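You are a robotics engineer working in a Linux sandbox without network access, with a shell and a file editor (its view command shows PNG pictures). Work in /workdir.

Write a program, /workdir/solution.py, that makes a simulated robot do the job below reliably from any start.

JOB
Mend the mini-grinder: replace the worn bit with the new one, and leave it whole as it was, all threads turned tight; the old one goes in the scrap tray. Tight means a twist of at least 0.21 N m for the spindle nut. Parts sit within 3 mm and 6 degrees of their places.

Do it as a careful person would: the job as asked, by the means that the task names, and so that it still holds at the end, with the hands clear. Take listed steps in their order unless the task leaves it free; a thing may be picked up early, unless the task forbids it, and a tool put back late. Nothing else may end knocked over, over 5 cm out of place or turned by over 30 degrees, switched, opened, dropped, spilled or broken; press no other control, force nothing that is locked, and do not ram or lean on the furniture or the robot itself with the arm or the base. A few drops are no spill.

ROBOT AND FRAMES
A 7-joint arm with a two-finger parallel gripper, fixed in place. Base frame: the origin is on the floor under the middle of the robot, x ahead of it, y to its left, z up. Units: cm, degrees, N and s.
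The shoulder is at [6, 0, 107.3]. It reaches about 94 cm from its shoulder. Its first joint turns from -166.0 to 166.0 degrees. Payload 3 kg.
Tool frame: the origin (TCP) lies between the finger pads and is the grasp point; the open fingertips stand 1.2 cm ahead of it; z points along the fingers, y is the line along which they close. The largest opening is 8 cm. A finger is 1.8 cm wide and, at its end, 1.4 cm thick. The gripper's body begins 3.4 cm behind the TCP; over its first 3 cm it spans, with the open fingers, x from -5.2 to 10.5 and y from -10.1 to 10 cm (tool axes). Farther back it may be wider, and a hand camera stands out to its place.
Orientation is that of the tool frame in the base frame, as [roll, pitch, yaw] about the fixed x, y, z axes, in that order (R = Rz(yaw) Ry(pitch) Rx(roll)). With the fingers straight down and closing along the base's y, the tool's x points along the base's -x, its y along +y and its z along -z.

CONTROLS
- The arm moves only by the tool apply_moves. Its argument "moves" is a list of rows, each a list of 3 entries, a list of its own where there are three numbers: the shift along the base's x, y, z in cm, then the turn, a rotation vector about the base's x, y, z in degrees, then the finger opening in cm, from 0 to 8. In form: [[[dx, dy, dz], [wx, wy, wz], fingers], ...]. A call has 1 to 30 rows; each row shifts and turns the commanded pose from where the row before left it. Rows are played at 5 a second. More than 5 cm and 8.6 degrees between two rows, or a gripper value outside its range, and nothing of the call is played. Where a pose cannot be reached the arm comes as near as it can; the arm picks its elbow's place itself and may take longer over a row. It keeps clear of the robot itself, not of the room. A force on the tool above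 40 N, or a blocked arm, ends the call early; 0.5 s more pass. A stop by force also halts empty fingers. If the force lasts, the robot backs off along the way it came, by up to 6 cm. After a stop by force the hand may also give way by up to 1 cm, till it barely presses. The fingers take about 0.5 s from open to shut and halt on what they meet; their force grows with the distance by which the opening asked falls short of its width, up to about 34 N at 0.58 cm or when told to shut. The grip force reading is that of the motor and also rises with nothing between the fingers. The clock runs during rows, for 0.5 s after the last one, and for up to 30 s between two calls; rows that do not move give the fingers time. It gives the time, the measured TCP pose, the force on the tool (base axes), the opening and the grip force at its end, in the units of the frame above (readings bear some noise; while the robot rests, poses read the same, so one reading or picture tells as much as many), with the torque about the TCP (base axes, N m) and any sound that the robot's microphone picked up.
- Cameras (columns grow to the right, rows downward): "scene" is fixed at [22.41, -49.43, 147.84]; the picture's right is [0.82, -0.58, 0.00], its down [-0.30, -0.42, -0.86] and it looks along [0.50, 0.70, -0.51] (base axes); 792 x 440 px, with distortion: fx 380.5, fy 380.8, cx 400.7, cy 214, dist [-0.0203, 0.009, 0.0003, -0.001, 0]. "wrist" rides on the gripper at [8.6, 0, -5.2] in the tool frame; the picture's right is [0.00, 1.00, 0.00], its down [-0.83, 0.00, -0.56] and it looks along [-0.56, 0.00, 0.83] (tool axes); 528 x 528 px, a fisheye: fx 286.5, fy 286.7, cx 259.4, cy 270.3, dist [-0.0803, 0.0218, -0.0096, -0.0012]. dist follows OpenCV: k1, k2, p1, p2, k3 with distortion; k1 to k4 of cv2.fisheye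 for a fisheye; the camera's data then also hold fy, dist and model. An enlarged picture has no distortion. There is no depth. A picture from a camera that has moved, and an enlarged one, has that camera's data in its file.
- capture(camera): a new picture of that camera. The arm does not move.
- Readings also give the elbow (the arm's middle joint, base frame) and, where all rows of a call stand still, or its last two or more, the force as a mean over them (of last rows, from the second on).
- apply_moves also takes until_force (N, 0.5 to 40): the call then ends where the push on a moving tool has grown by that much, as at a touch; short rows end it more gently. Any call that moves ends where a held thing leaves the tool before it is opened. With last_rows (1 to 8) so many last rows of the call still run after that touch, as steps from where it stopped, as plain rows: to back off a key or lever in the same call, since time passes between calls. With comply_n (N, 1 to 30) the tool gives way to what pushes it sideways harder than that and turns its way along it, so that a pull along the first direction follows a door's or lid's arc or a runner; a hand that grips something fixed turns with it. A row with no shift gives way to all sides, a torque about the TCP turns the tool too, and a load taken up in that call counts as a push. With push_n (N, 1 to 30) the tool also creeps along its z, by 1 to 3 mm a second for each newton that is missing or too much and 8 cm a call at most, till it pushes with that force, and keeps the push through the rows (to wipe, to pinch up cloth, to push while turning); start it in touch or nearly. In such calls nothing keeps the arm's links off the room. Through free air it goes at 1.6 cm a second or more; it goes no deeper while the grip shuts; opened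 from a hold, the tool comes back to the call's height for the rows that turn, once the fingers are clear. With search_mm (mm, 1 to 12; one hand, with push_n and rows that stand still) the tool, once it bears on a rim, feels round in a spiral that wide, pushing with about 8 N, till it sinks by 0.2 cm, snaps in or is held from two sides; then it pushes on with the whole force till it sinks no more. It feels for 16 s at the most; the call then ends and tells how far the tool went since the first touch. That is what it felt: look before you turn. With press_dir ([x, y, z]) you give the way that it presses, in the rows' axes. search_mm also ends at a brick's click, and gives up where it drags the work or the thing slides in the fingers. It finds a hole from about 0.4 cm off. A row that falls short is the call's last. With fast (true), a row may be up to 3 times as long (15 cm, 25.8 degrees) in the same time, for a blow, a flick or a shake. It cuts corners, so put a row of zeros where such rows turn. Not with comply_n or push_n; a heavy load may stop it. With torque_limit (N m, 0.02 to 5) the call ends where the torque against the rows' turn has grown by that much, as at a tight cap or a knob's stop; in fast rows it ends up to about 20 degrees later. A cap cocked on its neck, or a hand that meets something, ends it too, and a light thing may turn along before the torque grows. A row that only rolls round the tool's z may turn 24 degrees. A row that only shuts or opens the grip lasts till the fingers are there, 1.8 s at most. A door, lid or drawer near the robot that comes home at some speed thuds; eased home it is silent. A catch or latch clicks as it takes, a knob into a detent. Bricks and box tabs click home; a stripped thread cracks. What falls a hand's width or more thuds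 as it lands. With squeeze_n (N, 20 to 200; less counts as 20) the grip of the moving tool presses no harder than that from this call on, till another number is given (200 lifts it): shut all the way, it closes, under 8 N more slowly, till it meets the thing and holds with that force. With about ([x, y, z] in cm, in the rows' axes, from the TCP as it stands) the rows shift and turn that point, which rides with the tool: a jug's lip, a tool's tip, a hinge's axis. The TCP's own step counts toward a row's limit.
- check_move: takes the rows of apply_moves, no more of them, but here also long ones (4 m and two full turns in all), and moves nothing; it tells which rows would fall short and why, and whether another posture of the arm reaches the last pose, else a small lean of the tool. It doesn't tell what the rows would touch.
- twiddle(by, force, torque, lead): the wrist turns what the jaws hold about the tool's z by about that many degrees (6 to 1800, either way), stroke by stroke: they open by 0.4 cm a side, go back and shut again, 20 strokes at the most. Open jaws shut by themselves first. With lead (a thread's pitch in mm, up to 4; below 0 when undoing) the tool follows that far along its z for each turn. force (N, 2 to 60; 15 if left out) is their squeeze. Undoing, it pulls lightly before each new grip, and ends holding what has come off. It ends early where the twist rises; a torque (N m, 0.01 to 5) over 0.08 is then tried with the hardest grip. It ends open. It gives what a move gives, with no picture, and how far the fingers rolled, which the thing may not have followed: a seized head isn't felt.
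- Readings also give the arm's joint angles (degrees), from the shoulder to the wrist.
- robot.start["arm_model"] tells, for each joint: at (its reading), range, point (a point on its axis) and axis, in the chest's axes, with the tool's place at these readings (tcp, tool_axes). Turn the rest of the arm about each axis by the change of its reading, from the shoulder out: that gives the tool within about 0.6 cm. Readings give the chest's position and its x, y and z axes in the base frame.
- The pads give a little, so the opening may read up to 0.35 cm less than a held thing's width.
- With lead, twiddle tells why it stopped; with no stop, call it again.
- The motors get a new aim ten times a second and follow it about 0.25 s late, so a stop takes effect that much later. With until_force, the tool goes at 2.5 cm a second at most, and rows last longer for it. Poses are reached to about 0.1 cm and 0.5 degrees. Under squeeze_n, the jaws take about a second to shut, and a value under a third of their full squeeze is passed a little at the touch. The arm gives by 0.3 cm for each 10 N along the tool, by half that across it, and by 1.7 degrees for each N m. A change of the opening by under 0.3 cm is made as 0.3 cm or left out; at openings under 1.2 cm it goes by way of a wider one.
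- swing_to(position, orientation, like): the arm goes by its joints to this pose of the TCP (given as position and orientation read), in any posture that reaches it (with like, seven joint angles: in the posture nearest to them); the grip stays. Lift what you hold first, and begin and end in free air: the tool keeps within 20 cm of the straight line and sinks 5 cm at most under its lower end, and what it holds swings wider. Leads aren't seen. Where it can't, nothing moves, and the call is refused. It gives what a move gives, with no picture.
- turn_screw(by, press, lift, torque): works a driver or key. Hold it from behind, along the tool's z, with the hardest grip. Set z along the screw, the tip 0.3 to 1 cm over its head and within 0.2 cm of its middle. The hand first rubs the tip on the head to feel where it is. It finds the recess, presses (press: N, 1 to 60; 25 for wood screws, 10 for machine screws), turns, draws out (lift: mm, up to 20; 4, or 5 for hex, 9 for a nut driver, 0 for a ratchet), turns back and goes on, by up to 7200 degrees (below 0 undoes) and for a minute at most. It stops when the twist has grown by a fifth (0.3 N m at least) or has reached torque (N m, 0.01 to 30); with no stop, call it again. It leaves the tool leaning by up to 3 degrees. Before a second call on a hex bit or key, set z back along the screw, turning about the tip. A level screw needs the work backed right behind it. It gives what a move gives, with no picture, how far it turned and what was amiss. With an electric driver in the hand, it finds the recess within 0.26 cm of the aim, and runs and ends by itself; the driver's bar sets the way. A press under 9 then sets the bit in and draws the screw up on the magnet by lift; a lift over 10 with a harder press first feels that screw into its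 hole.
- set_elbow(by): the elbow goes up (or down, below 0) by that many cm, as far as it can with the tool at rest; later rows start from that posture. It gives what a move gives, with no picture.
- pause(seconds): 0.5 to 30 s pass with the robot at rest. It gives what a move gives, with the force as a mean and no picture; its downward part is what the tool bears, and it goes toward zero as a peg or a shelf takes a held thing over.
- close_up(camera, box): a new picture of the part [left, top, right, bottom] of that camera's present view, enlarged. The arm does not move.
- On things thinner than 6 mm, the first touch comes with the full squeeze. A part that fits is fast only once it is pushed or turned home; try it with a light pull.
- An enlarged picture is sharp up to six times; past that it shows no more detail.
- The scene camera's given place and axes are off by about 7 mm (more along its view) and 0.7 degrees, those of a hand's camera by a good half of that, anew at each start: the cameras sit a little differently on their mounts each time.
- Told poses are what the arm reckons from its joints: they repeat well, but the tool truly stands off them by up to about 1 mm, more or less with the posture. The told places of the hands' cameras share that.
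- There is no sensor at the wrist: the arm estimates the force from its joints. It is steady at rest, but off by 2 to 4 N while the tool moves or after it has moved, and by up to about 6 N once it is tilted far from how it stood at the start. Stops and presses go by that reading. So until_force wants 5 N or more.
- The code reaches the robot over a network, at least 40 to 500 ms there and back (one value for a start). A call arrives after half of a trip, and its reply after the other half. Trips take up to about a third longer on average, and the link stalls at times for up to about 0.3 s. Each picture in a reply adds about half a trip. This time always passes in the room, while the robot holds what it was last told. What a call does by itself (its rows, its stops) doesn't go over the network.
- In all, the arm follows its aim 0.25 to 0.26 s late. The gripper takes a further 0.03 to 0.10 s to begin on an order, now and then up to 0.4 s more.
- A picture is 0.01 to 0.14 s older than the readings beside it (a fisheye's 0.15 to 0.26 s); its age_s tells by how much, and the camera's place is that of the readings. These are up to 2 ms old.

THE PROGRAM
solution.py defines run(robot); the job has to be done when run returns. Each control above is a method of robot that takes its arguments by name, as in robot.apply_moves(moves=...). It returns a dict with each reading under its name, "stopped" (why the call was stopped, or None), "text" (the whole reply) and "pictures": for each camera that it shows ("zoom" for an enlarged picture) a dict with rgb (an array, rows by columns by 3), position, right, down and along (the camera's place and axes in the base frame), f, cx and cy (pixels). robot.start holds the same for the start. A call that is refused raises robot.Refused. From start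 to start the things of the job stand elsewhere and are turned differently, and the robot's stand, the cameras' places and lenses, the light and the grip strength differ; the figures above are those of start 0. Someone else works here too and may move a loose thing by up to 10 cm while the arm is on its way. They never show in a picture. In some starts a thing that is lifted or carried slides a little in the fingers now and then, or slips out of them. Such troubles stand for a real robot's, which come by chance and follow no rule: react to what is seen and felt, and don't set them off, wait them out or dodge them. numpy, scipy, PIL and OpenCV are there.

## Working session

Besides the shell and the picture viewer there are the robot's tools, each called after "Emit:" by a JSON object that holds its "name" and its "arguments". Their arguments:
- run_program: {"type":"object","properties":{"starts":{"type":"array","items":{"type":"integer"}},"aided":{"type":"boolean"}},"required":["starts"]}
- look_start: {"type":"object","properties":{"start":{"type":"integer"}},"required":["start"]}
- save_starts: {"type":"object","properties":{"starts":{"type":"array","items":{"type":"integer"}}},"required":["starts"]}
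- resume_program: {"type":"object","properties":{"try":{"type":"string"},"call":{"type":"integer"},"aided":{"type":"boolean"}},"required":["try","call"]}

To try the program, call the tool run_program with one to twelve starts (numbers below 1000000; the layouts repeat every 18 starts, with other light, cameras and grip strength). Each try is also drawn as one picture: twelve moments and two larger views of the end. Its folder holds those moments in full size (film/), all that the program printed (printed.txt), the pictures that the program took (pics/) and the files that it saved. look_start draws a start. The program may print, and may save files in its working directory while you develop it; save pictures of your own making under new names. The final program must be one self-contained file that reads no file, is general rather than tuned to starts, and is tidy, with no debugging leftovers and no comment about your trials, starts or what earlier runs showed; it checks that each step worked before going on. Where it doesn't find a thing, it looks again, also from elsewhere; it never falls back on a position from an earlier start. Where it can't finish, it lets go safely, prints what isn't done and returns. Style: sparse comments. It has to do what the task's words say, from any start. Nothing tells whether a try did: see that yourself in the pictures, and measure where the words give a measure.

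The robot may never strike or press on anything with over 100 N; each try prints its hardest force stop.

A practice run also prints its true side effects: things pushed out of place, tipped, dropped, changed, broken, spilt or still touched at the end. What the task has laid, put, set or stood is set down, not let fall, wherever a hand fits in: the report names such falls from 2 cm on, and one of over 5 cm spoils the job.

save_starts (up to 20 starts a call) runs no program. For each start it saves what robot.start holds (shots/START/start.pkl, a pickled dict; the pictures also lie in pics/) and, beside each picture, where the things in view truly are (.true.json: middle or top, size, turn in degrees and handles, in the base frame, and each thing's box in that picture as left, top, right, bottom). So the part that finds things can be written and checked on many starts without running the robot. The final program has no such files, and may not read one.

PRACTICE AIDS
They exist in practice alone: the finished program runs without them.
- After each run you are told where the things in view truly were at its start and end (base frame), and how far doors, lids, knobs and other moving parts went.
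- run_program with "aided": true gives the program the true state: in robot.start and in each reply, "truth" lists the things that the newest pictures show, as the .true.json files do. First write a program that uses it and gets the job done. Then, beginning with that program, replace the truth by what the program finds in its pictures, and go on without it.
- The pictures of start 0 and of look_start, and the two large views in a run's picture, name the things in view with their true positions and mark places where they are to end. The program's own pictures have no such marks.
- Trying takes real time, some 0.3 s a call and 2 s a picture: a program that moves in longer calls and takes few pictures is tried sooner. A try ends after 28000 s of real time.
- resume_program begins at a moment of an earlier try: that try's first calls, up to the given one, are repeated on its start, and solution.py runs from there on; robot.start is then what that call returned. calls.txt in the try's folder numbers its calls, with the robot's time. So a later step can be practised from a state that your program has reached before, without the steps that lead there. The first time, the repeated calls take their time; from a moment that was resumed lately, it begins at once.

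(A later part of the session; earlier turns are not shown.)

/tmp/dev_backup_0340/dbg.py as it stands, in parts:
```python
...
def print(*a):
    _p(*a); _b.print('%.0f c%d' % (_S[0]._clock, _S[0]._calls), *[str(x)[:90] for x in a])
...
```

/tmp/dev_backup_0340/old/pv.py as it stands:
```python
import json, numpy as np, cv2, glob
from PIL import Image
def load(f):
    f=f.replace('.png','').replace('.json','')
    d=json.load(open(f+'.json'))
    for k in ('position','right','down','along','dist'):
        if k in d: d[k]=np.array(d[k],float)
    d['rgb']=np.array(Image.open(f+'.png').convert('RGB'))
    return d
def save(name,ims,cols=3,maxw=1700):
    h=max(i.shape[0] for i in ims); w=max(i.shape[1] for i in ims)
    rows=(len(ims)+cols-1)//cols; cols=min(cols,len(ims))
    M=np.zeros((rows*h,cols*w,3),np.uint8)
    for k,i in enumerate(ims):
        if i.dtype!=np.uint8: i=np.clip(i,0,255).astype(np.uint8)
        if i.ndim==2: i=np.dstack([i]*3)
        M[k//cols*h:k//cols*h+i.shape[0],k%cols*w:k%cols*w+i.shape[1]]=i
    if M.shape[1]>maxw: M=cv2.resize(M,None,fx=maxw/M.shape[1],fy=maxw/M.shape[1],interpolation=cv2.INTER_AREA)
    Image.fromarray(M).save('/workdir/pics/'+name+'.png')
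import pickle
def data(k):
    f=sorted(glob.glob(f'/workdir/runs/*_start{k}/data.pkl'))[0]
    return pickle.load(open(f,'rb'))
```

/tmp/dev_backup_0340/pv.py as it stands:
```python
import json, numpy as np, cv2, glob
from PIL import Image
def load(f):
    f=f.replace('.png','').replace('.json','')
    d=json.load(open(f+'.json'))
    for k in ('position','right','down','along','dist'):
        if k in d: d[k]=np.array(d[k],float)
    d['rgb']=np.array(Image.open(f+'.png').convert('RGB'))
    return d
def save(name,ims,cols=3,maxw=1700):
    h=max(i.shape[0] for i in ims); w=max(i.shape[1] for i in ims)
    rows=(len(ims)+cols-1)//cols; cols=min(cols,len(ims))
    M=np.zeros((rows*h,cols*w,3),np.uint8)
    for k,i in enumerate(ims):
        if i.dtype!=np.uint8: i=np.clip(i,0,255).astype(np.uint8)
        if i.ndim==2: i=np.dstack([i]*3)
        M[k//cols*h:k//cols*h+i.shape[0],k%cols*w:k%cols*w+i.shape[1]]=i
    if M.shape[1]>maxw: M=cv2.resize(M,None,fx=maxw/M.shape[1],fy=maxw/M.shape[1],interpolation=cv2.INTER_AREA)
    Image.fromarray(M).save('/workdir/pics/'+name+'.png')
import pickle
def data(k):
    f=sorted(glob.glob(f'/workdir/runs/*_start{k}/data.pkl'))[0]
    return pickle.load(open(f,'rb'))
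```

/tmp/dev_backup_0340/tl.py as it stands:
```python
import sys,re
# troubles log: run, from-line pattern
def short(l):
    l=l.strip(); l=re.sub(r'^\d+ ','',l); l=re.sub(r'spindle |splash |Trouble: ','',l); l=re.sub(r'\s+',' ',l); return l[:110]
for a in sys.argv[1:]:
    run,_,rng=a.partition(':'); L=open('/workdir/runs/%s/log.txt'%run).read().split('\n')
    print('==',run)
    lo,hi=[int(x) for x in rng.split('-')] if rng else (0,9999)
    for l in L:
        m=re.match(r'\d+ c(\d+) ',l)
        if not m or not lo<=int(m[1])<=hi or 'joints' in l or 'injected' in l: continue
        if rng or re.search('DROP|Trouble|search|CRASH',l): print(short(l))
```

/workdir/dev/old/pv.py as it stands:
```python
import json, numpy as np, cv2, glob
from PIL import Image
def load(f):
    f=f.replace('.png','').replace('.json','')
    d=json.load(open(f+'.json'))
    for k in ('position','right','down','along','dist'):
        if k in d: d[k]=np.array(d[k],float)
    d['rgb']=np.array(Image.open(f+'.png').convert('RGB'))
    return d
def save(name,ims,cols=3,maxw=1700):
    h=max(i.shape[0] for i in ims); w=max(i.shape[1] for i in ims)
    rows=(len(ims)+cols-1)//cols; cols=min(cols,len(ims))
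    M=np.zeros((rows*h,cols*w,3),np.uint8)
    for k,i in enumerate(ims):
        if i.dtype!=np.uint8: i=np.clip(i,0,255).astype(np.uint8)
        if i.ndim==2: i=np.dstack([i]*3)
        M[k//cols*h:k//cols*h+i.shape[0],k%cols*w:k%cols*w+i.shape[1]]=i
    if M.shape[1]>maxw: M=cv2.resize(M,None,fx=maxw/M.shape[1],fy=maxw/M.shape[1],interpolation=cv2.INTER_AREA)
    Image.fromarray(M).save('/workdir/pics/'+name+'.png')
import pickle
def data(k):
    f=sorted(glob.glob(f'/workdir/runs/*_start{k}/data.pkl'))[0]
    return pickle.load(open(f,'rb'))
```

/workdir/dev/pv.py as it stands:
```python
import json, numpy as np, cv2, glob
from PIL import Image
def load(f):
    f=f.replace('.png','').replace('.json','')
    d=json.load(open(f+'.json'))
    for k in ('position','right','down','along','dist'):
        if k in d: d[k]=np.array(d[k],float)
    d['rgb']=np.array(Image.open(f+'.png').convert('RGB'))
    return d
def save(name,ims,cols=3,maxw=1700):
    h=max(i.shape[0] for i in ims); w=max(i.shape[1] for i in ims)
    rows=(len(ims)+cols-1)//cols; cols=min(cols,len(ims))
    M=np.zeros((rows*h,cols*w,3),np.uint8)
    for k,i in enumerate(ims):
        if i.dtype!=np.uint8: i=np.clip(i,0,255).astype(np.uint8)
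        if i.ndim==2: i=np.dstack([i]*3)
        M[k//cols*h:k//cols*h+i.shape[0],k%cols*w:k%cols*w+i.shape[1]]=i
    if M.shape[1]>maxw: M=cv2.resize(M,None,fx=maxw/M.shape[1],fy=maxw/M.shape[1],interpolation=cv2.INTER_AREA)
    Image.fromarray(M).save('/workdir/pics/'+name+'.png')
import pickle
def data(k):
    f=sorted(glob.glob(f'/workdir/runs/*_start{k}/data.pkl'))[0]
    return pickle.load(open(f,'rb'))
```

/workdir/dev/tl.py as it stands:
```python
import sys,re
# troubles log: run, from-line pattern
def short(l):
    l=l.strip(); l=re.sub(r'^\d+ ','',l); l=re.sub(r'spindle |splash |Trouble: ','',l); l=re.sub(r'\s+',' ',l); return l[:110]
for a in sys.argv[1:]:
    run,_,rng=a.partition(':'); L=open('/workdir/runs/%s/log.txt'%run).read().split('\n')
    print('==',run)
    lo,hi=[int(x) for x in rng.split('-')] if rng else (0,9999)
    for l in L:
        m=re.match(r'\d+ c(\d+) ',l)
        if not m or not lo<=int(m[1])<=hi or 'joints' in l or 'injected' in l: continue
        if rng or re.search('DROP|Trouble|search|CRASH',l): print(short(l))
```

```bash
cd /workdir/dev && ls ../runs/027_start82 ../runs/027_start82/pics | head -40; grep -v "^c" ../runs/027_start82/log.txt | head -60; cat dbg.py; cat mont.py
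```

```text
../runs/027_start82:
calls.txt
film
film.png
fit001.jpg
fit001.pkl
fit002.jpg
fit002.pkl
fit003.jpg
fit003.pkl
fit004.jpg
fit004.pkl
fit005.jpg
fit005.pkl
fit006.jpg
fit006.pkl
fit007.jpg
fit007.pkl
fit008.jpg
fit008.pkl
fit009.jpg
fit009.pkl
fit010.jpg
fit010.pkl
fit011.jpg
fit011.pkl
fit012.jpg
fit012.pkl
fit013.jpg
fit013.pkl
fit014.jpg
fit014.pkl
fit015.jpg
fit015.pkl
fit016.jpg
fit016.pkl
fit017.jpg
fit017.pkl
fit018.jpg
fit018.pkl
19 c16 joints apply_moves [62.6, 35.1, -17.2, 90.5, 12.0, 56.3, 28.3] [52.03, 52.16, 93.22]
24 c19 joints apply_moves [46.9, 25.8, 0.8, 106.5, 19.0, 31.6, -46.0] [51.98, 52.08, 95.19]
34 c27 mount 6 [0.14 0.02 0.44] [ 0.36  0.06 -0.3 ] G [52.3  54.42 80.7 ] -11.4 scatter 0.062
46 c36 #1 search new bit [69.43 45.69 74.44] tilt 0 s0.91 err [0.03 0.09 0.24]
57 c44 #2 see splash hood [52.46 55.34 83.18] tilt 0 s0.87 err [0.07 0.14 0.1 ]
67 c50 #3 held splash hood [0.05 0.   3.87] ax [-0.01  0.   -1.  ] s0.89 err [0.03 0.09 0.07]
77 c55 #4 held splash hood [0.04 0.01 3.85] ax [-0.01  0.   -1.  ] s0.87 err [0.   0.13 0.02]
94 c68 #5 see spindle nut [52.31 54.58 84.24] tilt 1 s0.89 err [0.01 0.08 0.14]
164 c71 joints twiddle [18.7, 53.2, 41.1, 83.6, -38.2, 57.7, -190.1] [52.31, 54.52, 85.53]
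164 c71 twiddle -1440 [52.31, 54.52, 85.53] 4.22 -900.0 6 None 
238 c72 twiddle -1440 [52.3, 54.49, 85.9] 4.22 -900.0 6 None 
283 c73 twiddle -1440 [52.24, 54.46, 86.58] 2.72 -540.0 4 it has come off its thread and is still held 
288 c77 #6 held spindle nut [-0.21  0.04  1.13] ax [-0.   -0.01 -1.  ] s0.99 err [ 0.05 -0.22  0.09]
294 c80 DROP on spindle
294 c80 Trouble: injected
304 c83 joints apply_moves [29.6, 19.4, 23.0, 97.6, -8.1, 64.5, -1.6] [47.74, 49.4, 104.9]
311 c91 #7 search spindle nut [38.05 57.98 74.59] tilt 90 s0.07 err [-14.25   3.48 -10.21]
316 c96 #8 search spindle nut [52.4  54.62 84.89] tilt 0 s0.82 err [0.1  0.12 0.09]
321 c100 #9 see spindle nut [52.3  54.63 84.98] tilt 0 s0.92 err [0.   0.13 0.18]
358 c103 joints twiddle [14.3, 55.8, 48.5, 83.1, -45.1, 61.7, -196.3] [52.33, 54.46, 86.57]
358 c103 twiddle -1440 [52.33, 54.46, 86.57] 2.68 -370.0 5 it has come off its thread and is still held 
364 c107 #10 held spindle nut [-0.17  0.06  1.09] ax [-0.01  0.01 -1.  ] s0.97 err [ 0.07 -0.22  0.1 ]
371 c108 joints apply_moves [15.0, 24.5, 21.4, 118.6, -13.2, 38.8, -34.4] [53.68, 34.88, 87.59]
377 c111 #11 held spindle nut [-0.1   0.03  1.08] ax [-0.01  0.   -1.  ] s0.99 err [0.   0.19 0.05]
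397 c124 #12 see spindle nut [53.85 34.92 73.76] tilt 0 s0.86 err [0.05 0.12 0.06]
405 c130 #13 held spindle nut [0.05 0.01 0.81] ax [ 0.01  0.   -1.  ] s1.00 err [0.04 0.18 0.05]
411 c135 #14 held spindle nut [0.03 0.   0.82] ax [ 0. -0. -1.] s1.00 err [0.12 0.12 0.08]
434 c148 #15 see spindle nut [72.77 20.36 73.85] tilt 0 s0.97 err [0.07 0.06 0.15]
442 c154 #16 held spindle nut [-0.08  0.04  1.21] ax [-0.53 -0.01 -0.85] s0.98 err [0.03 0.17 0.19]
448 c156 joints apply_moves [40.8, 67.1, -18.6, 62.3, -39.8, 58.4, -67.1] [78.65, 27.26, 79.94]
450 c159 #17 held spindle nut [-0.04  0.03  1.27] ax [-0.53  0.   -0.85] s0.86 err [-0.03  0.05 -0.07]
464 c168 TIPPED {'name': 'spindle nut', 'centre': [77.9, 26.1, 74.4], 'size': [2.8, 2.8, 1.4], 'yaw': -147.0, 'tilt': 90, 'foot_top_z': [72.9, 75.9]}
470 c173 #18 search spindle nut [78.25 26.25 74.14] tilt 89 s0.49 err [ 0.35  0.15 -0.26]
476 c177 #19 search spindle nut [37.48 57.08 74.99] tilt 90 s0.03 err [-40.42  30.98   0.59]
479 c178 joints apply_moves [68.0, 31.3, -1.7, 107.1, 1.1, 41.5, -0.7] [31.63, 58.65, 86.15]
480 c181 #20 search spindle nut [30.6  59.22 73.97] tilt 90 s0.14 err [-47.3   33.12  -0.43]
504 c198 joints apply_moves [43.5, 21.9, -21.2, 125.4, 13.9, 34.9, -9.8] [57.78, 20.87, 86.16]
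506 c201 #21 search spindle nut [58.23 17.65 75.36] tilt 90 s0.48 err [-19.67  -8.45   0.96]
510 c205 #22 search spindle nut [68.61  8.52 74.71] tilt 90 s0.53 err [ -9.29 -17.58   0.31]
515 c209 #23 search spindle nut [50.57 25.64 75.6 ] tilt 83 s0.14 err [-27.33  -0.46   1.2 ]
515 c209 Trouble: the spindle nut was not found
530 c219 #24 search spindle nut [78.32 26.25 74.02] tilt 86 s0.50 err [ 0.42  0.15 -0.38]
536 c223 #25 search spindle nut [38.03 57.97 74.84] tilt 90 s0.07 err [-39.87  31.87   0.44]
551 c235 #26 search spindle nut [30.62 59.44 75.2 ] tilt 90 s0.09 err [-47.28  33.34   0.8 ]
555 c239 #27 search spindle nut [37.93 58.46 73.04] tilt 40 s0.03 err [-39.97  32.36  -1.36]
567 c249 #28 search spindle nut [38.72 62.24 74.12] tilt 13 s0.00 err [-39.18  36.14  -0.28]
578 c257 #29 search spindle nut [58.47 17.61 75.71] tilt 90 s0.43 err [-19.43  -8.49   1.31]
582 c261 #30 search spindle nut [68.63  8.32 74.95] tilt 90 s0.54 err [ -9.27 -17.78   0.55]
587 c265 #31 search spindle nut [50.85 26.1  74.66] tilt 83 s0.06 err [-27.05  -0.     0.26]
587 c265 Trouble: the spindle nut was not found
600 c275 #32 search spindle nut [78.28 26.25 74.11] tilt 89 s0.51 err [ 0.38  0.15 -0.29]
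607 c279 #33 search spindle nut [38.14 58.24 73.72] tilt 90 s0.07 err [-39.76  32.14  -0.68]
612 c283 #34 search spindle nut [30.64 59.47 73.55] tilt 90 s0.13 err [-47.26  33.37  -0.85]
636 c300 #35 search spindle nut [64.88 35.35 74.53] tilt 72 s0.00 err [-13.02   9.25   0.13]
641 c304 #36 search spindle nut [37.29 56.91 75.1 ] tilt 77 s0.03 err [-40.61  30.81   0.7 ]
652 c312 #37 search spindle nut [58.85 17.5  74.61] tilt 90 s0.43 err [-19.05  -8.6    0.21]
656 c316 #38 search spindle nut [49.98 25.09 75.26] tilt 84 s0.06 err [-27.92  -1.01   0.86]
661 c320 #39 search spindle nut [68.51  8.22 75.39] tilt 90 s0.53 err [ -9.39 -17.88   0.99]
661 c320 Trouble: the spindle nut was not found
675 c330 #40 search spindle nut [78.29 26.25 74.1 ] tilt 89 s0.43 err [ 0.39  0.15 -0.3 ]


# ======== development only
np.set_printoptions(precision=2, suppress=True, linewidth=200)
import pickle as _pk, builtins as _b
_n = [0]
_lf = open('log.txt', 'w')
def _p(*a):
    _b.print('%.0f c%d' % (_S[0]._clock, _S[0]._calls), *a, file=_lf, flush=True)
def print(*a):
    _p(*a); _b.print('%.0f c%d' % (_S[0]._clock, _S[0]._calls), *[str(x)[:90] for x in a])
_S = [None]
def _truth(job, name):
    for t in getattr(job.robot, '_truth', None) or []:
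        if t['name'] == name: return t
def _dump(view, fn, **k):
    raw = dict(view.raw); raw['rgb'] = cv2.imencode('.png', raw['rgb'])[1]
    P = lambda p: p and (p.p, p.R)
    _pk.dump(dict(pic=raw, mount=P(view.told.inverse() @ view.pose), tool=P(view.tool), opening=view.opening, white=view.white,
                  truth=_S[0]._truth, **{a: P(b) if isinstance(b, Pose) else b for a, b in k.items()}), open(fn, 'wb'))
_vi = View.__init__
def _vi2(s, picture, mount=None, tool=None, opening=8.0, white=210.0):
    _vi(s, picture, mount, tool, opening, white); s.raw = picture; s.white = white
View.__init__ = _vi2
def _log(self, tag, *a):
    if tag in ('see', 'search'):
        shape, pose, score, view = a
        _n[0] += 1
        im = view.raw['rgb'].copy()
        for u in view.project(pose(shape.shown(pose, view)[0])):
            cv2.circle(im, (int(u[0] * 16), int(u[1] * 16)), 13, (0, 255, 0), -1, cv2.LINE_AA, 4)
        cv2.putText(im, '%d %s %.2f' % (_n[0], shape.name, score), (5, 22), 0, .8, (255, 255, 0), 2)
        cv2.imwrite('fit%03d.jpg' % _n[0], im[..., ::-1])
        _dump(view, 'fit%03d.pkl' % _n[0], name=shape.name, pose=pose, score=score, tag=tag, held=self.held is shape, grinder=self.grinder)
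        tr = _truth(self, shape.name); e = ''
        if tr: e = 'err %s' % (pose.p + (pose.axis * .82 if shape is HOOD else 0) - tr['centre'])
        if self.held is shape:
            h = self.arm.pose.inverse() @ pose
            _p('#%d held %s %s ax %s s%.2f %s' % (_n[0], shape.name, h.p, h.axis, score, e))
        else:
            _p('#%d %s %s %s tilt %.0f s%.2f %s' % (_n[0], tag, shape.name, pose.p, pose.tilt, score, e))
    else:
        _p(tag, *[getattr(x, 'name', None) or (x if isinstance(x, str) else np.round(x, 2)) for x in a])
Job.log = _log
_look = Job.look
def _look2(self):
    v = _look(self); _dump(v, 'look%03d.pkl' % _S[0]._calls, grinder=self.grinder, parts={s.name: (p.p, p.R) for s, p in (self.parts() if self.grinder else {}).items()}); return v
Job.look = _look2
class _Spy:
    def __init__(s, r):
        s._r = r; s.start = r.start; s.Refused = r.Refused; s._clock = r.start['clock']; s._truth = r.start.get('truth'); s._calls = 0; _S[0] = s
    def __getattr__(s, n):
        f = getattr(s._r, n)
        def g(**k):
            o = f(**k); s._calls += 1
            s._clock = o.get('clock', s._clock)
            if o.get('truth') and o.get('pictures'): s._truth = o['truth']
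            j = o.get('joint angles')
            if j and abs(j[2] - s.__dict__.get('_j', 0)) > 15: s._j = j[2]; _p('joints', n, j, o['position'])
            if n == 'twiddle':
                _p('twiddle', k['by'], o['position'], o['width'], o.get('fingers rolled'), o.get('strokes'), o['stopped'], o.get('sound', ''))
            elif o.get('stopped') and not k.get('until_force') or 'out of reach' in o['text'] or 'sound' in o or k.get('search_mm') or k.get('torque_limit'):
                ex = [l[:140] for l in o['text'].split('\n') if l.split(':')[0] not in ('clock','position','orientation','contact_force','ft_torque','width','gripper_force','joint angles','elbow','chest position','chest axes',"joints allow a turn about the tool's z of",'mean force')]
                _p(n, o.get('position'), ex)
            return o
        return g
_solve = solve_mount
def solve_mount(*a):
    r = _solve(*a); _p('mount', len(a[0]), r[0].p, rot_vector(r[0].R), 'G', r[1].p, round(r[1].yaw, 1), 'scatter %.3f' % r[2]); return r
_sg = Job.see_grinder
def _sg2(self, *a, **k):
    g = self.grinder; m = _sg(self, *a, **k)
    d = self.grinder.p - g.p
    if np.abs(d).max() > .06 and self.mount: _p('grinder shift', d, round(self.grinder.yaw - g.yaw, 1))
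    return m
Job.see_grinder = _sg2
_rec = Job.recover
_cnt = [0]
def _rec2(self):
    _cnt[0] += 1
    if _cnt[0] > 16: raise SystemError('dev: too many troubles')
    _rec(self)
Job.recover = _rec2
_run = run
def run(robot):
    spy = _Spy(robot)
    try: _run(spy)
    except Exception as e:
        import traceback; _p(traceback.format_exc()); print('CRASH', repr(e))
import sys,cv2,numpy as np
def mont(files,out,cols=4,size=400):
    ims=[]
    for f in files:
        im=cv2.imread(f) if isinstance(f,str) else f
        s=size/max(im.shape[:2]); im=cv2.resize(im,None,fx=s,fy=s,interpolation=cv2.INTER_AREA)
        c=np.zeros((size,size,3),np.uint8); c[:im.shape[0],:im.shape[1]]=im[:size,:size]; ims.append(c)
    while len(ims)%cols: ims.append(np.zeros((size,size,3),np.uint8))
    cv2.imwrite(out,np.vstack([np.hstack(ims[i:i+cols]) for i in range(0,len(ims),cols)]))
if __name__=='__main__':
    fs=[]
    for a in sys.argv[1:]:
        if ':' in a:
            r,ns=a.split(':'); fs+=['/workdir/runs/%s/fit%03d.jpg'%(r,int(n)) for n in ns.split(',')]
        else: fs.append(a)
    mont(fs,'/workdir/pics/m.png')
```

```bash
cd /workdir/dev && for s in 79 80 81; do python3 tl.py 027_start$s; done
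```

```text
== 027_start79
c35 #1 search new bit [67.57 37.66 75.28] tilt 0 s0.93 err [ 0.07 -0.04 0.08]
c79 DROP on spindle
c90 #7 search nut [52.45 48.51 84.78] tilt 1 s0.91 err [ 0.15 0.01 -0.02]
c100 the nut does not come off
c116 the nut does not come off
c198 #19 search nut [53.07 30.07 74.32] tilt 90 s0.93 err [ 0.07 0.07 -0.08]
== 027_start80
c36 #1 search new bit [63.58 36.54 74.35] tilt 0 s0.99 err [-0.02 -0.06 0.15]
c81 DROP on spindle
c91 #7 search nut [56.52 25.47 74.94] tilt 90 s0.02 err [ 12.82 -14.93 -9.86]
c96 #8 search nut [43.64 40.42 84.75] tilt 1 s0.83 err [-0.06 0.02 -0.05]
c108 a move fell short
c178 #18 search nut [15.32 62.25 73.69] tilt 0 s0.83 err [-0.08 0.05 -0.01]
c242 a move was stopped: stopped in row 4: the held thing left the tool; the commanded pose is now the measure
c253 #27 search new bit [58.42 36.75 74.33] tilt 0 s0.94 err [-0.08 -0.05 0.13]
c276 the new bit does not go on
c389 the nut did not catch the thread that way up
c400 #47 search nut [70.49 16.78 74.3 ] tilt 88 s0.69 err [ 0.09 0.08 -0.1 ]
== 027_start81
c35 #1 search new bit [75.44 29.88 75.39] tilt 0 s0.94 err [0.04 0.08 0.19]
c78 DROP on spindle
c89 #7 search nut [71.76 29.39 74.74] tilt 30 s0.08 err [ 11.16 -18.61 -10.06]
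c94 #8 search nut [60.69 48.07 84.88] tilt 0 s0.80 err [0.09 0.07 0.08]
c104 the nut does not come off
c172 the nut did not come up with the fingers
c183 #17 search nut [51.79 31.64 73.72] tilt 1 s0.92 err [0.09 0.14 0.02]
```

```bash
cd /workdir/dev && python3 mont.py 027_start82:17,18,24,32,21,22,30,39; grep -n "twiddle\|Trouble\|TIPPED\|FLIPPED\|grinder shift\|seat\|torque" ../runs/027_start81/log.txt | cut -c1-220 | head -70
```

```text
10:148 c69 joints twiddle [12.3, 54.6, 39.7, 80.4, -38.0, 58.1, -191.3] [60.65, 47.92, 85.34]
11:148 c69 twiddle -1440 [60.65, 47.92, 85.34] 4.25 -920.0 6 None 
12:223 c70 twiddle -1440 [60.65, 47.98, 85.73] 4.21 -900.0 6 None 
13:254 c71 twiddle -1440 [60.66, 48.0, 86.34] 2.74 -360.0 3 it has come off its thread and is still held 
16:264 c78 Trouble: injected
21:357 c101 joints twiddle [10.3, 54.8, 42.9, 80.4, -39.7, 60.1, -189.6] [60.59, 47.89, 86.54]
22:357 c101 twiddle -1440 [60.59, 47.89, 86.54] 4.18 -920.0 6 None 
23:402 c102 twiddle -1440 [60.49, 47.84, 86.57] 4.14 -311.0 4 it turns too hard, or the strokes slip, at about 0.72 N m 
24:419 c103 twiddle -1440 [60.56, 48.0, 87.05] 0.0 -210.0 2 the grip shut on nothing 
25:422 c104 twiddle -1440 [60.57, 47.99, 87.09] 0.0 0.0 0 the jaws are shut, and hold nothing 
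26:422 c104 Trouble: the nut does not come off
28:436 c112 grinder shift [-0.06  0.11  0.01] 1.3
30:506 c116 joints twiddle [10.8, 54.9, 42.7, 80.0, -39.8, 60.5, -189.9] [60.48, 48.04, 86.42]
31:506 c116 twiddle -1440 [60.48, 48.04, 86.42] 4.21 -920.0 6 None 
32:546 c117 twiddle -1440 [60.55, 48.09, 86.55] 4.14 -271.0 4 it turns too hard, or the strokes slip, at about 0.71 N m 
33:634 c118 twiddle -1440 [61.25, 48.24, 86.51] 6.3 -564.0 7 None 
34:643 c119 joints twiddle [3.4, 69.7, 64.4, 73.1, -61.8, 72.9, -185.5] [60.85, 49.87, 87.02]
35:643 c119 twiddle -1440 [60.85, 49.87, 87.02] 2.63 -120.0 2 it has come off its thread and is still held 
39:672 c136 grinder shift [-0.08  0.83  0.05] 5.0
46:716 c172 Trouble: the spindle nut did not come up with the fingers
49:736 c189 grinder shift [ 0.11  0.1  -0.07] -0.1
62:803 c242 seat new bit [-0.02  0.1   0.04] 0.33
68:833 c268 seat spindle nut [-0.02  0.06  0.77] 0.93
70:902 c275 joints twiddle [46.6, 47.1, -6.1, 80.2, 5.2, 52.4, 112.8] [60.54, 48.97, 85.61]
71:902 c275 twiddle 1440 [60.54, 48.97, 85.61] 4.18 1030.0 7 None 
74:976 c283 joints twiddle [48.6, 47.7, -8.9, 80.1, 8.8, 52.2, 110.2] [60.53, 49.02, 85.24]
75:976 c283 twiddle 1146.1337206039723 [60.53, 49.02, 85.24] 4.21 1030.0 7 None 
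82:1010 c302 apply_moves [60.52, 48.99, 85.12] ['stopped in row 9: the torque grew by the amount asked; the commanded pose is now the measured one']
84:1020 c312 apply_moves [60.5, 48.96, 85.14] ['stopped in row 3: the torque grew by the amount asked; the commanded pose is now the measured one']
86:1024 c318 seat spindle nut [-0.03  0.11 -0.02] 0.43
92:1057 c344 seat splash hood [-0.01  0.07  0.02] 0.59
```

View /workdir/pics/m.png

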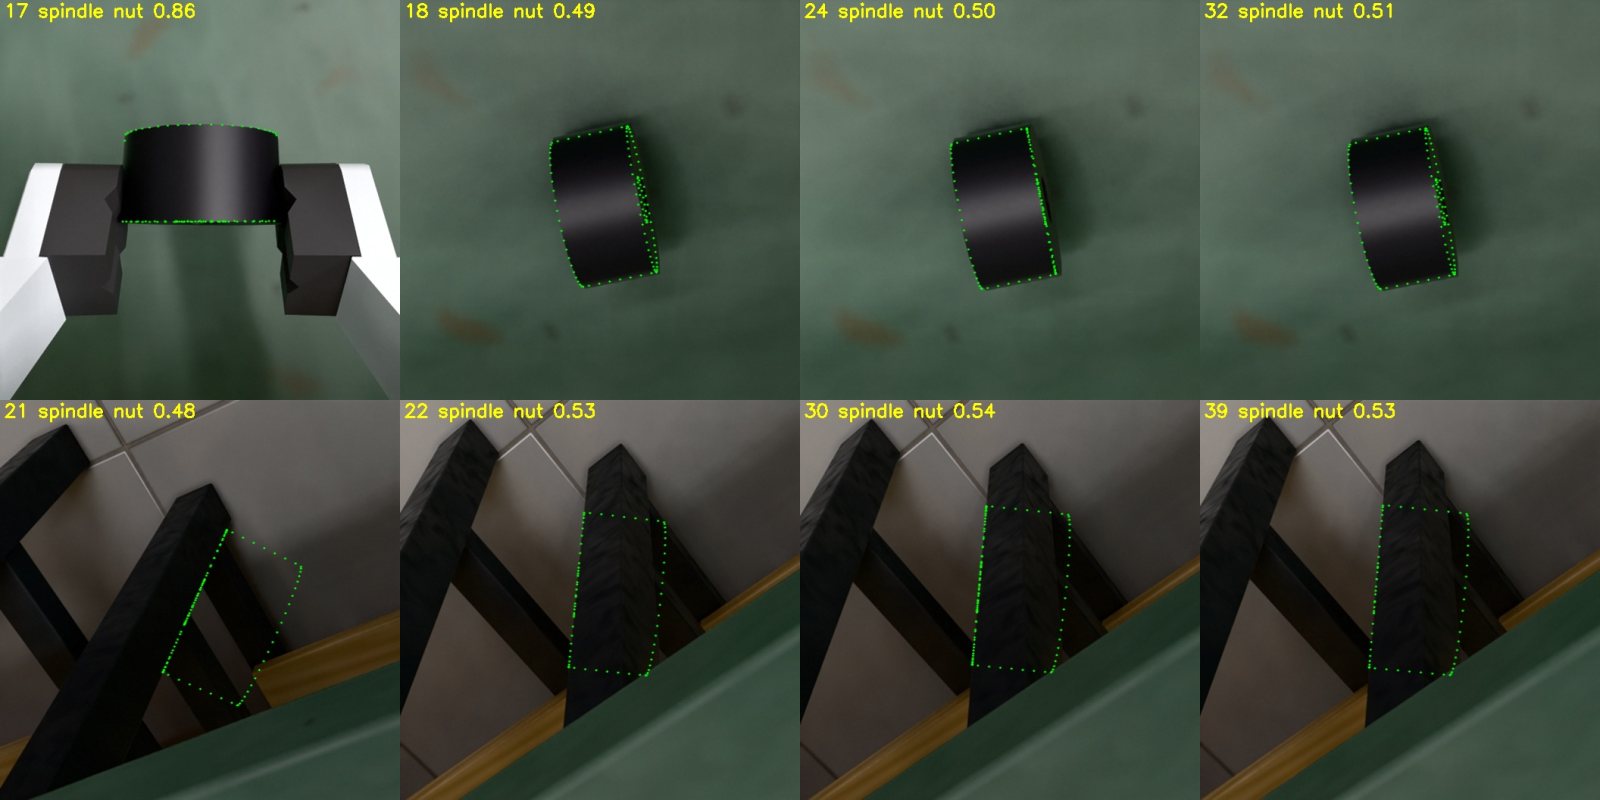

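```bash
cd /workdir/dev && cat lib.py; grep -n "twiddle\|Trouble\|TIPPED\|FLIPPED\|grinder shift\|seat\|torque\|spindle nut" ../runs/027_start79/log.txt | cut -c1-200 | head -60
```

```text
import glob
for _f in sorted(glob.glob('/workdir/dev/p[0-9]_*.py')):
    exec(compile(open(_f).read(),_f,'exec'))
from pv import load,save,data
def tool_of(r): return Pose(r['position'],Rotation.from_euler('xyz',r['orientation'],degrees=True).as_matrix())
def vw(e,mount=None,white=210.):
    v=View(e['pic'],mount,tool_of(e['read']),e['read']['width'],white); v.rgb=e['pic']['rgb']; return v
def tru(d,name):
    for T in [e['truth'] for e in d['log']]+[d['start'].get('truth')]:
        for t in T or []:
            if t['name']==name: return t
def true_grinder(d):
    g=tru(d,'mini-grinder'); R=rot_z(g['yaw'])
    return Pose(at_height(np.array(g['centre'])+R@[0,2.42,0],80.5),R)
def dots(im,uv,col=(0,255,0),r=1,s=1):
    for u in np.asarray(uv).reshape(-1,2):
        if np.abs(u).max()<5000: cv2.circle(im,(int((u[0]+.5)*s*16-8),int((u[1]+.5)*s*16-8)),int(r*16),col,-1,cv2.LINE_AA,4)
np.set_printoptions(precision=3,suppress=True,linewidth=170)
def calib(d):
    G=true_grinder(d); S=[]
    v=vw(d['log'][0]); H=find_grid(v,G.p); white=grid_white(v,H)*210
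    for j in range(3,8):
        v=vw(d['log'][j]); F=find_grid(v,G.p,G.yaw,14)
        if F: S.append((v.told,F.inverse()@v.pose))
    X,H,sc=solve_mount(S,G)
    return X,H,white
def show(shape,pose,v,col=(0,255,0)):
    im=v.rgb.copy(); dots(im,v.project(pose(shape.shown(pose,v)[0])),col,0.8); return im
_NOM=Pose([8.6,0,-5.2],Rotation.from_matrix(np.array([[0,1,0],[-.829,0,-.559],[-.559,0,.829]]).T).as_matrix())
def rv(run,n,mount=None,white=210.,opening=8.,tool=None):
    f=glob.glob('/workdir/runs/%s/pics/%03d_*.png'%(run,n)); f=[x for x in f if 'scene' not in x][0]
    p=load(f); v=View(p,mount,None,opening,white); v.tool=tool or (v.told@_NOM.inverse() if p.get('model') else None); v.rgb=p['rgb']; return v
def zooms(run): return sorted(int(f.split('/')[-1].split('_')[0]) for f in glob.glob('/workdir/runs/%s/pics/*_zoom.png'%run))
import pickle
SH={s.name:s for s in (HOOD,NUT,WORN,NEW)}
def pk(f):
    d=pickle.load(open(f if f[0]=='/' else '/workdir/runs/'+f+'.pkl','rb')); d['pic']['rgb']=cv2.imdecode(d['pic']['rgb'],1)
    for k in ('mount','tool','pose','grinder'):
        if d.get(k): d[k]=Pose(*d[k])
    if 'parts' in d: d['parts']={SH[n]:Pose(*p) for n,p in d['parts'].items()}
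    v=View(d['pic'],d['mount'],d['tool'],d['opening'],d['white']); v.rgb=d['pic']['rgb']; return v,d
def bench_im(b,cands=(),G=None):
    im=np.clip(b.view.colours(b.points)*210,0,255); im[~b.seen]*=.45
    im=cv2.resize(im.astype(np.uint8),None,fx=2,fy=2)
    for m,c in ((b.top,(255,255,0)),(b.tall,(255,0,0)),((b.ground>0)&~b.tall,(255,0,255))):
        cs,_=cv2.findContours(cv2.resize(m.astype(np.uint8),None,fx=2,fy=2,interpolation=0),cv2.RETR_LIST,cv2.CHAIN_APPROX_NONE); cv2.drawContours(im,cs,-1,c,1)
    for i,p in enumerate(cands):
        u=b.cells(p)*2; cv2.putText(im,str(i),(int(u[0]+5),int(u[1]-5)),0,.6,(255,128,0),2); dots(im,u,(255,128,0),2)
    return im
def looks(run): return sorted(glob.glob('/workdir/runs/%s/look*.pkl'%run))
def calib(d,k=None,_c=calib):
    if k is None: return _c(d)
    X,H,w=pickle.load(open('/workdir/dev/calib.pkl','rb'))[k]; return Pose(*X),Pose(*H),w
def desc(tool): return 'roll %d lean %d side %d'%(roll_and_lean(tool)[0],np.degrees(np.arcsin(tool.R[2,0])),np.degrees(np.arcsin(tool.R[2,1])))
def job_at(run,call):
    """Job with the bench of the last overview before this call"""
    for f in looks(run)[::-1]:
        if int(f[-7:-4])<=call:
            v,d=pk(f)
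            if d['grinder'] and v.tool.p[2]>103: break
    class R: start=dict(position=list(v.tool.p),orientation=[180,0,0],width=8,**{'joint angles':[0]*7})
    j=Job(R); j.grinder=d['grinder']; j.mounted=set(); j.loose=dict(d['parts']); j.bench=Bench(v,j.grinder,d['parts']); j.arm.pose=v.tool; j.camera=v.tool.inverse()@v.pose
    return j
def trial(j,S,p):
    try:
        j.held=None; tool,op,g=j.plan_grip(S,p); m=desc(tool)+' g%d'%([x is g for x in S.grips].index(True))
        j.held=S; j.in_hand=squared(tool.inverse()@p,g); j.arm.pose=tool; j.arm.width=g.width
        j.set_down=lambda spots,g: j.__dict__.update(T=j.plan_set_down(spots))
        j.park(); T=j.T; q=S.upright(T@j.in_hand); j.held=None
        return q,m+' > %s tilt %d unrest %d'%(desc(T),q.tilt,S.unrest(q.R))
    except Trouble as e: return None,str(e)
8:79 c67 #5 see spindle nut [52.45 48.39 84.1 ] tilt 0 s0.90 err [ 0.15 -0.01 -0.  ]
9:150 c70 joints twiddle [6.4, 49.7, 47.9, 96.2, -44.3, 55.0, -195.2] [52.34, 48.4, 85.38]
10:150 c70 twiddle -1440 [52.34, 48.4, 85.38] 4.22 -950.0 6 None 
11:224 c71 twiddle -1440 [52.3, 48.4, 85.87] 4.22 -900.0 6 None 
12:255 c72 twiddle -1440 [52.36, 48.38, 86.58] 2.73 -360.0 3 it has come off its thread and is still held 
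13:260 c76 #6 held spindle nut [-0.15  0.04  1.19] ax [ 0.01  0.01 -1.  ] s0.97 err [ 0.05 -0.2  -0.05]
15:264 c79 Trouble: injected
17:280 c90 #7 search spindle nut [52.45 48.51 84.78] tilt 1 s0.91 err [ 0.15  0.01 -0.02]
18:283 c94 #8 see spindle nut [52.43 48.44 84.87] tilt 0 s0.95 err [ 0.13 -0.06  0.07]
19:353 c97 joints twiddle [4.3, 49.8, 50.7, 96.6, -45.1, 56.1, -193.6] [52.29, 48.37, 86.49]
20:353 c97 twiddle -1440 [52.29, 48.37, 86.49] 4.19 -950.0 6 None 
21:370 c98 twiddle -1440 [52.25, 48.39, 86.88] 0.0 -180.0 2 the grip shut on nothing 
22:372 c99 twiddle -1440 [52.25, 48.39, 86.88] 0.0 0.0 0 the jaws are shut, and hold nothing 
23:374 c100 twiddle -1440 [52.25, 48.39, 86.88] 0.0 0.0 0 the jaws are shut, and hold nothing 
24:374 c100 Trouble: the nut does not come off
26:389 c109 grinder shift [-0.04  0.08 -0.01] 1.6
27:389 c110 #9 see spindle nut [52.39 48.52 84.85] tilt 1 s0.92 err [0.09 0.02 0.05]
28:460 c113 joints twiddle [4.4, 49.7, 50.7, 96.6, -45.4, 56.3, -195.0] [52.25, 48.41, 86.59]
29:460 c113 twiddle -1440 [52.25, 48.41, 86.59] 4.19 -950.0 6 None 
30:508 c114 twiddle -1440 [52.19, 48.68, 86.84] 4.19 -208.0 5 it turns too hard, or the strokes slip, at about 0.29 N m 
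31:511 c115 twiddle -1440 [52.19, 48.68, 86.84] 0.0 0.0 0 the jaws are shut, and hold nothing 
32:513 c116 twiddle -1440 [52.19, 48.68, 86.84] 0.0 0.0 0 the jaws are shut, and hold nothing 
33:513 c116 Trouble: the nut does not come off
35:527 c125 #10 see spindle nut [52.41 48.56 84.85] tilt 1 s0.93 err [ 0.11 -0.04  0.05]
36:540 c128 joints twiddle [1.3, 53.7, 55.5, 95.7, -50.7, 59.2, -194.3] [52.31, 48.45, 86.34]
37:540 c128 twiddle -1440 [52.31, 48.45, 86.34] 2.73 -230.0 2 it has come off its thread and is still held 
38:545 c132 #11 held spindle nut [-0.11  0.05  1.02] ax [-0.01 -0.   -1.  ] s0.97 err [ 0.05 -0.19 -0.05]
40:557 c136 #12 held spindle nut [-0.11 -0.01  1.  ] ax [-0.  0. -1.] s0.99 err [-0.08  0.13 -0.03]
41:574 c149 #13 see spindle nut [53.88 28.88 73.68] tilt 0 s0.82 err [-0.02  0.08 -0.02]
42:581 c155 #14 held spindle nut [ 0.03 -0.01  0.88] ax [-0. -0. -1.] s1.00 err [ 0.02  0.06 -0.02]
44:586 c160 #15 held spindle nut [-0.01  0.    0.88] ax [-0. -0. -1.] s0.98 err [0.13 0.04 0.01]
45:603 c173 #16 see spindle nut [58.07 22.73 73.75] tilt 0 s0.91 err [0.07 0.03 0.05]
46:610 c179 #17 held spindle nut [-0.1  -0.03  1.28] ax [-0.52  0.01 -0.85] s0.97 err [0.17 0.09 0.06]
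48:617 c184 #18 held spindle nut [-0.01  0.07  1.21] ax [-0.52 -0.   -0.85] s0.87 err [ 0.02 -0.09 -0.12]
49:630 c193 TIPPED {'name': 'spindle nut', 'centre': [53.0, 30.0, 74.4], 'size': [2.8, 2.8, 1.4], 'yaw': 39.0, 'tilt': 90, 'foot_top_z': [72.9, 76.0]}
50:634 c198 #19 search spindle nut [53.07 30.07 74.32] tilt 90 s0.93 err [ 0.07  0.07 -0.08]
51:642 c202 #20 see spindle nut [53.08 29.95 74.27] tilt 91 s0.83 err [ 0.08 -0.05 -0.13]
52:649 c208 #21 held spindle nut [0.13 0.04 1.26] ax [-0.64  0.01 -0.77] s0.77 err [ 0.06 -0.1  -0.05]
54:659 c213 #22 held spindle nut [0.09 0.02 1.26] ax [-0.64  0.01 -0.77] s1.00 err [-0.03  0.09  0.15]
55:677 c226 #23 see spindle nut [55.89 33.23 73.72] tilt 0 s0.90 err [-0.11  0.03  0.02]
56:684 c232 #24 held spindle nut [-0.07 -0.03  0.86] ax [-0.09 -0.   -1.  ] s1.00 err [-0.09  0.05  0.07]
58:690 c237 #25 held spindle nut [-0.14 -0.01  0.84] ax [-0.09 -0.01 -1.  ] s1.00 err [0.05 0.06 0.03]
60:701 c246 FLIPPED {'name': 'spindle nut', 'centre': [51.7, 29.0, 73.7], 'size': [2.8, 2.8, 1.4], 'yaw': 40.0, 'tilt': 0, 'foot_top_z': [73.0, 74.4]}
73:778 c305 seat new bit [-0.01 -0.    0.01] 0.46
74:787 c312 #34 see spindle nut [51.74 29.03 73.69] tilt 0 s0.87 err [ 0.04  0.03 -0.01]
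75:794 c318 #35 held spindle nut [-0.01 -0.01  0.87] ax [ 0.  0. -1.] s1.00 err [-0.03  0.14  0.02]
76:799 c323 #36 held spindle nut [-0.06 -0.05  0.86] ax [-0.  0. -1.] s1.00 err [ 0.21  0.03 -0.02]
77:802 c325 lowered spindle nut 0.4
79:809 c327 felt spindle nut 0.0
80:813 c333 #37 see spindle nut [52.41 48.55 84.87] tilt 0 s0.94 err [0.11 0.05 0.07]
81:813 c333 seat spindle nut [-0.03  0.1   0.71] 0.42
82:816 c337 #38 see spindle nut [52.4  48.54 84.88] tilt 1 s0.96 err [0.1  0.04 0.08]
83:882 c340 joints twiddle [62.6, 38.3, -18.6, 98.5, 16.4, 46.1, 118.7] [52.33, 48.4, 85.4]
84:882 c340 twiddle 1440 [52.33, 48.4, 85.4] 4.22 1020.0 7 None 
86:888 c345 #39 see spindle nut [52.38 48.51 84.53] tilt 1 s0.92 err [0.08 0.01 0.03]
87:952 c348 joints twiddle [62.7, 38.4, -18.3, 99.3, 15.7, 44.1, 119.0] [52.29, 48.45, 85.01]
88:952 c348 twiddle 1085.180642446018 [52.29, 48.45, 85.01] 4.22 1020.0 7 None 
90:958 c353 #40 see spindle nut [52.37 48.49 84.16] tilt 1 s0.92 err [ 0.07 -0.01  0.06]
94:978 c363 #41 see spindle nut [52.41 48.49 84.14] tilt 1 s0.92 err [ 0.11 -0.01  0.04]
95:987 c367 apply_moves [52.36, 48.45, 85.05] ['stopped in row 13: the torque grew by the amount asked; the commanded pose is now the measured one']
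```

```bash
cd /workdir/dev && grep -n "twiddle\|Trouble\|TIPPED\|FLIPPED\|grinder shift\|seat\|torque\|spindle nut\|lowered\|felt" ../runs/027_start80/log.txt | cut -c1-200 | head -90; sed -n 95,122p ../runs/027_start81/calls.txt | cut -c1-260
```

```text
6:88 c68 #5 see spindle nut [43.64 40.38 84.18] tilt 0 s0.93 err [-0.06 -0.02  0.08]
7:158 c71 joints twiddle [-4.7, 33.1, 51.3, 124.3, -40.4, 41.5, -199.4] [43.66, 40.32, 85.34]
8:158 c71 twiddle -1440 [43.66, 40.32, 85.34] 4.23 -930.0 6 None 
9:233 c72 twiddle -1440 [43.66, 40.38, 85.65] 4.23 -900.0 6 None 
10:264 c73 twiddle -1440 [43.67, 40.39, 86.22] 2.73 -360.0 3 it has come off its thread and is still held 
11:269 c77 #6 held spindle nut [-0.26 -0.01  0.86] ax [-0.01  0.01 -1.  ] s0.99 err [-0.03 -0.26  0.04]
15:285 c81 Trouble: injected
18:298 c91 #7 search spindle nut [56.52 25.47 74.94] tilt 90 s0.02 err [ 12.82 -14.93  -9.86]
19:303 c96 #8 search spindle nut [43.64 40.42 84.75] tilt 1 s0.83 err [-0.06  0.02 -0.05]
20:308 c99 grinder shift [-0.07  0.08 -0.13] 0.1
21:308 c100 #9 see spindle nut [43.58 40.48 84.77] tilt 1 s0.92 err [-0.12  0.08 -0.03]
22:344 c103 joints twiddle [154.7, -67.1, -100.2, 121.0, -74.4, 70.2, -182.4] [43.55, 40.37, 86.53]
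23:344 c103 twiddle -1440 [43.55, 40.37, 86.53] 2.69 -390.0 5 it has come off its thread and is still held 
24:350 c107 #10 held spindle nut [-0.09 -0.02  1.13] ax [-0. -0. -1.] s1.00 err [-0.01 -0.13 -0.08]
26:353 c108 Trouble: a move fell short
29:373 c116 #11 held spindle nut [-0.07  0.06  1.14] ax [-0.   -0.01 -1.  ] s0.99 err [-0.03  0.13  0.05]
32:392 c129 #12 see spindle nut [13.5  58.72 73.72] tilt 0 s0.82 err [-0.    0.12  0.02]
33:400 c135 #13 held spindle nut [0.04 0.04 0.91] ax [-0.01 -0.   -1.  ] s0.99 err [0.05 0.11 0.03]
34:405 c140 #14 held spindle nut [0.01 0.07 0.9 ] ax [-0.01 -0.01 -1.  ] s0.99 err [-0.03  0.08  0.06]
37:426 c153 #15 see spindle nut [ 9.33 69.21 73.8 ] tilt 0 s0.94 err [0.03 0.11 0.1 ]
38:433 c159 #16 held spindle nut [-0.05  0.04  1.27] ax [-0.5   0.01 -0.86] s0.95 err [0.03 0.16 0.09]
39:441 c164 #17 held spindle nut [-1.42 -0.07  2.16] ax [-0.55  0.01 -0.83] s0.78 err [ 0.27  0.23 -1.62]
41:453 c173 TIPPED {'name': 'spindle nut', 'centre': [15.4, 62.2, 73.7], 'size': [2.8, 2.8, 1.4], 'yaw': 10.0, 'tilt': 180, 'foot_top_z': [73.0, 74.4]}
43:459 c178 #18 search spindle nut [15.32 62.25 73.69] tilt 0 s0.83 err [-0.08  0.05 -0.01]
44:463 c181 #19 see spindle nut [15.43 62.42 73.65] tilt 4 s0.85 err [ 0.03  0.22 -0.05]
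45:472 c187 #20 held spindle nut [0.13 0.05 0.8 ] ax [ 0.08 -0.01 -1.  ] s0.99 err [ 0.05  0.09 -0.  ]
46:477 c192 #21 held spindle nut [0.15 0.03 0.78] ax [ 0.08 -0.01 -1.  ] s0.97 err [-0.02  0.09  0.08]
48:490 c201 FLIPPED {'name': 'spindle nut', 'centre': [7.2, 69.0, 77.2], 'size': [2.8, 2.8, 1.4], 'yaw': 17.0, 'tilt': 175, 'foot_top_z': [76.3, 78.1]}
49:497 c207 grinder shift [-0.02  0.01  0.08] 0.7
59:551 c242 Trouble: a move was stopped: stopped in row 4: the held thing left the tool; the commanded pose is now the measured one
68:596 c274 lowered new bit 2.44
70:601 c276 felt new bit 0.31
71:601 c276 Trouble: the new bit does not go on
79:652 c310 lowered new bit 2.42
81:657 c312 felt new bit -0.01
83:662 c318 seat new bit [-0.06  0.05  0.05] 0.57
86:675 c325 #37 see spindle nut [ 7.28 68.99 73.76] tilt 1 s0.93 
87:683 c331 #38 held spindle nut [-0.08 -0.    0.83] ax [-0.01 -0.   -1.  ] s0.99 err [0.1  0.09 0.11]
88:690 c336 #39 held spindle nut [-0.03  0.04  0.84] ax [-0.01  0.   -1.  ] s1.00 err [-0.04  0.1  -0.02]
89:694 c338 lowered spindle nut -0.35
90:700 c344 #40 see spindle nut [43.51 40.44 84.2 ] tilt 1 s0.95 err [0.01 0.04 0.1 ]
91:700 c344 seat spindle nut [-0.09  0.09 -0.02] 0.85
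92:703 c348 #41 see spindle nut [43.51 40.46 84.19] tilt 1 s0.93 err [0.01 0.06 0.09]
93:744 c351 joints twiddle [-2.9, 31.0, 49.4, 124.7, -37.0, 40.4, -202.5] [43.59, 40.39, 85.78]
94:744 c351 twiddle -1440 [43.59, 40.39, 85.78] 2.66 -570.0 4 it has come off its thread and is still held 
95:749 c355 #42 held spindle nut [-0.18  0.    1.02] ax [-0.01  0.   -1.  ] s1.00 err [-0.05 -0.18  0.02]
97:764 c360 #43 held spindle nut [-0.15  0.04  1.02] ax [-0.01  0.01 -1.  ] s1.00 err [-0.02  0.16  0.06]
98:783 c373 #44 see spindle nut [63.84 31.3  73.78] tilt 0 s0.93 err [-0.06  0.1   0.08]
99:791 c379 #45 held spindle nut [-0.86  0.23  1.65] ax [-0.55  0.   -0.84] s0.94 err [-0.47  1.    0.11]
101:798 c384 #46 held spindle nut [-0.12  0.04  1.39] ax [-0.55  0.01 -0.83] s0.86 err [ 0.02 -0.04 -0.19]
102:806 c389 Trouble: the nut did not catch the thread that way up
103:820 c400 #47 search spindle nut [70.49 16.78 74.3 ] tilt 88 s0.69 err [ 0.09  0.08 -0.1 ]
105:827 c404 #48 see spindle nut [70.28 16.77 74.56] tilt 91 s0.85 err [-0.12  0.07  0.16]
106:835 c410 #49 held spindle nut [-0.07  0.07  0.89] ax [ 0.88 -0.04 -0.47] s1.00 err [-0.09  0.11  0.11]
108:842 c415 #50 held spindle nut [0.33 0.03 0.25] ax [ 0.97 -0.03 -0.22] s0.01 err [0.16 0.32 0.88]
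109:862 c428 #51 see spindle nut [68.09  7.97 73.7 ] tilt 0 s0.93 err [-0.01  0.07 -0.  ]
110:870 c434 #52 held spindle nut [0.02 0.04 0.78] ax [-0. -0. -1.] s1.00 err [0.01 0.06 0.06]
111:877 c439 #53 held spindle nut [-0.01  0.06  0.76] ax [ 0.  0. -1.] s1.00 err [0.02 0.13 0.02]
112:881 c441 lowered spindle nut 0.03
113:886 c447 #54 see spindle nut [43.56 40.43 84.96] tilt 1 s0.94 err [-0.04  0.03  0.16]
114:886 c447 seat spindle nut [-0.02  0.1   0.74] 1.16
115:889 c451 #55 see spindle nut [43.59 40.43 84.93] tilt 1 s0.93 err [-0.01  0.03  0.13]
116:955 c454 twiddle 1440 [43.58, 40.49, 85.49] 4.2 1050.0 7 None 
118:962 c459 #56 see spindle nut [43.57 40.42 84.6 ] tilt 1 s0.93 err [-0.03  0.02  0.1 ]
119:1030 c462 joints twiddle [77.4, 24.1, -29.4, 126.5, 21.8, 33.8, 118.7] [43.64, 40.39, 85.09]
120:1030 c462 twiddle 1162.446910852356 [43.64, 40.39, 85.09] 4.2 1050.0 7 None 
122:1037 c467 #57 see spindle nut [43.56 40.43 84.21] tilt 1 s0.95 err [-0.04  0.03  0.11]
123:1049 c471 apply_moves [43.51, 40.42, 85.11] ['stopped in row 27: the torque grew by the amount asked; the commanded pose is now the measured one']
124:1056 c477 #58 see spindle nut [43.56 40.48 84.16] tilt 1 s0.92 err [-0.04  0.08  0.06]
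125:1063 c481 apply_moves [43.56, 40.42, 85.06] ['stopped in row 7: the torque grew by the amount asked; the commanded pose is now the measured one']
126:1069 c487 #59 see spindle nut [43.6  40.48 84.19] tilt 1 s0.94 err [-0.   -0.02  0.09]
127:1069 c487 seat spindle nut [-0.03  0.1  -0.02] 0.73
131:1099 c507 lowered splash hood 0.06
133:1103 c513 seat splash hood [-0.01  0.09  0.04] 0.66
95 287.1 s apply_moves
96 288.2 s pause
97 288.3 s capture
98 288.6 s close_up
99 289.5 s apply_moves
100 291.3 s apply_moves
101 357.2 s twiddle
102 402.5 s twiddle
103 419.4 s twiddle
104 421.5 s twiddle
105 422.9 s apply_moves
106 424.3 s apply_moves
107 430.9 s apply_moves
108 432.0 s pause
109 432.1 s capture
110 434.7 s apply_moves
111 435.8 s pause
112 435.9 s capture
113 436.1 s close_up
114 437.1 s apply_moves
115 438.9 s apply_moves
116 506.0 s twiddle
117 545.7 s twiddle
118 633.5 s twiddle
119 642.9 s twiddle
120 644.0 s apply_moves
121 646.9 s apply_moves
122 647.9 s pause
```

```bash
cd /workdir/dev && grep -h "twiddle -1440" ../runs/02[0-6]*/log.txt | grep -v joints | sed 's/.*\] [0-9.]* [-0-9.]* [0-9]* //' | sed 's/at about.*//' | sort | uniq -c
cat > ../solution.py <<'EOF'
def run(robot):
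    def show(t, r): print(t, r['position'], r['contact_force'], r['width'], r['stopped'])
    show('start', robot.start)
    show('shut', robot.apply_moves(moves=[[[0,0,0],[0,0,0],0]]*4))
    r = robot.apply_moves(moves=[[[0,0,0.1],[0,0,0],0]]*10, until_force=6)
    show('tug', r)
    show('pause', robot.pause(seconds=0.5))
    if not r['stopped']:
        show('up', robot.apply_moves(moves=[[[0,0,0.5],[0,0,0],0]]*8, until_force=12))
    robot.capture(camera='wrist')
EOF
sed -n 93,98p ../runs/027_start79/calls.txt; sed -n 99,104p ../runs/027_start82/calls.txt
```

```text
     76 None 
     38 it has come off its thread and is still held 
93 283.0 s capture
94 283.3 s close_up
95 284.2 s apply_moves
96 286.0 s apply_moves
97 352.9 s twiddle
98 370.0 s twiddle
99 321.5 s capture
100 322.0 s close_up
101 323.2 s apply_moves
102 325.4 s apply_moves
103 358.4 s twiddle
104 359.8 s apply_moves
```

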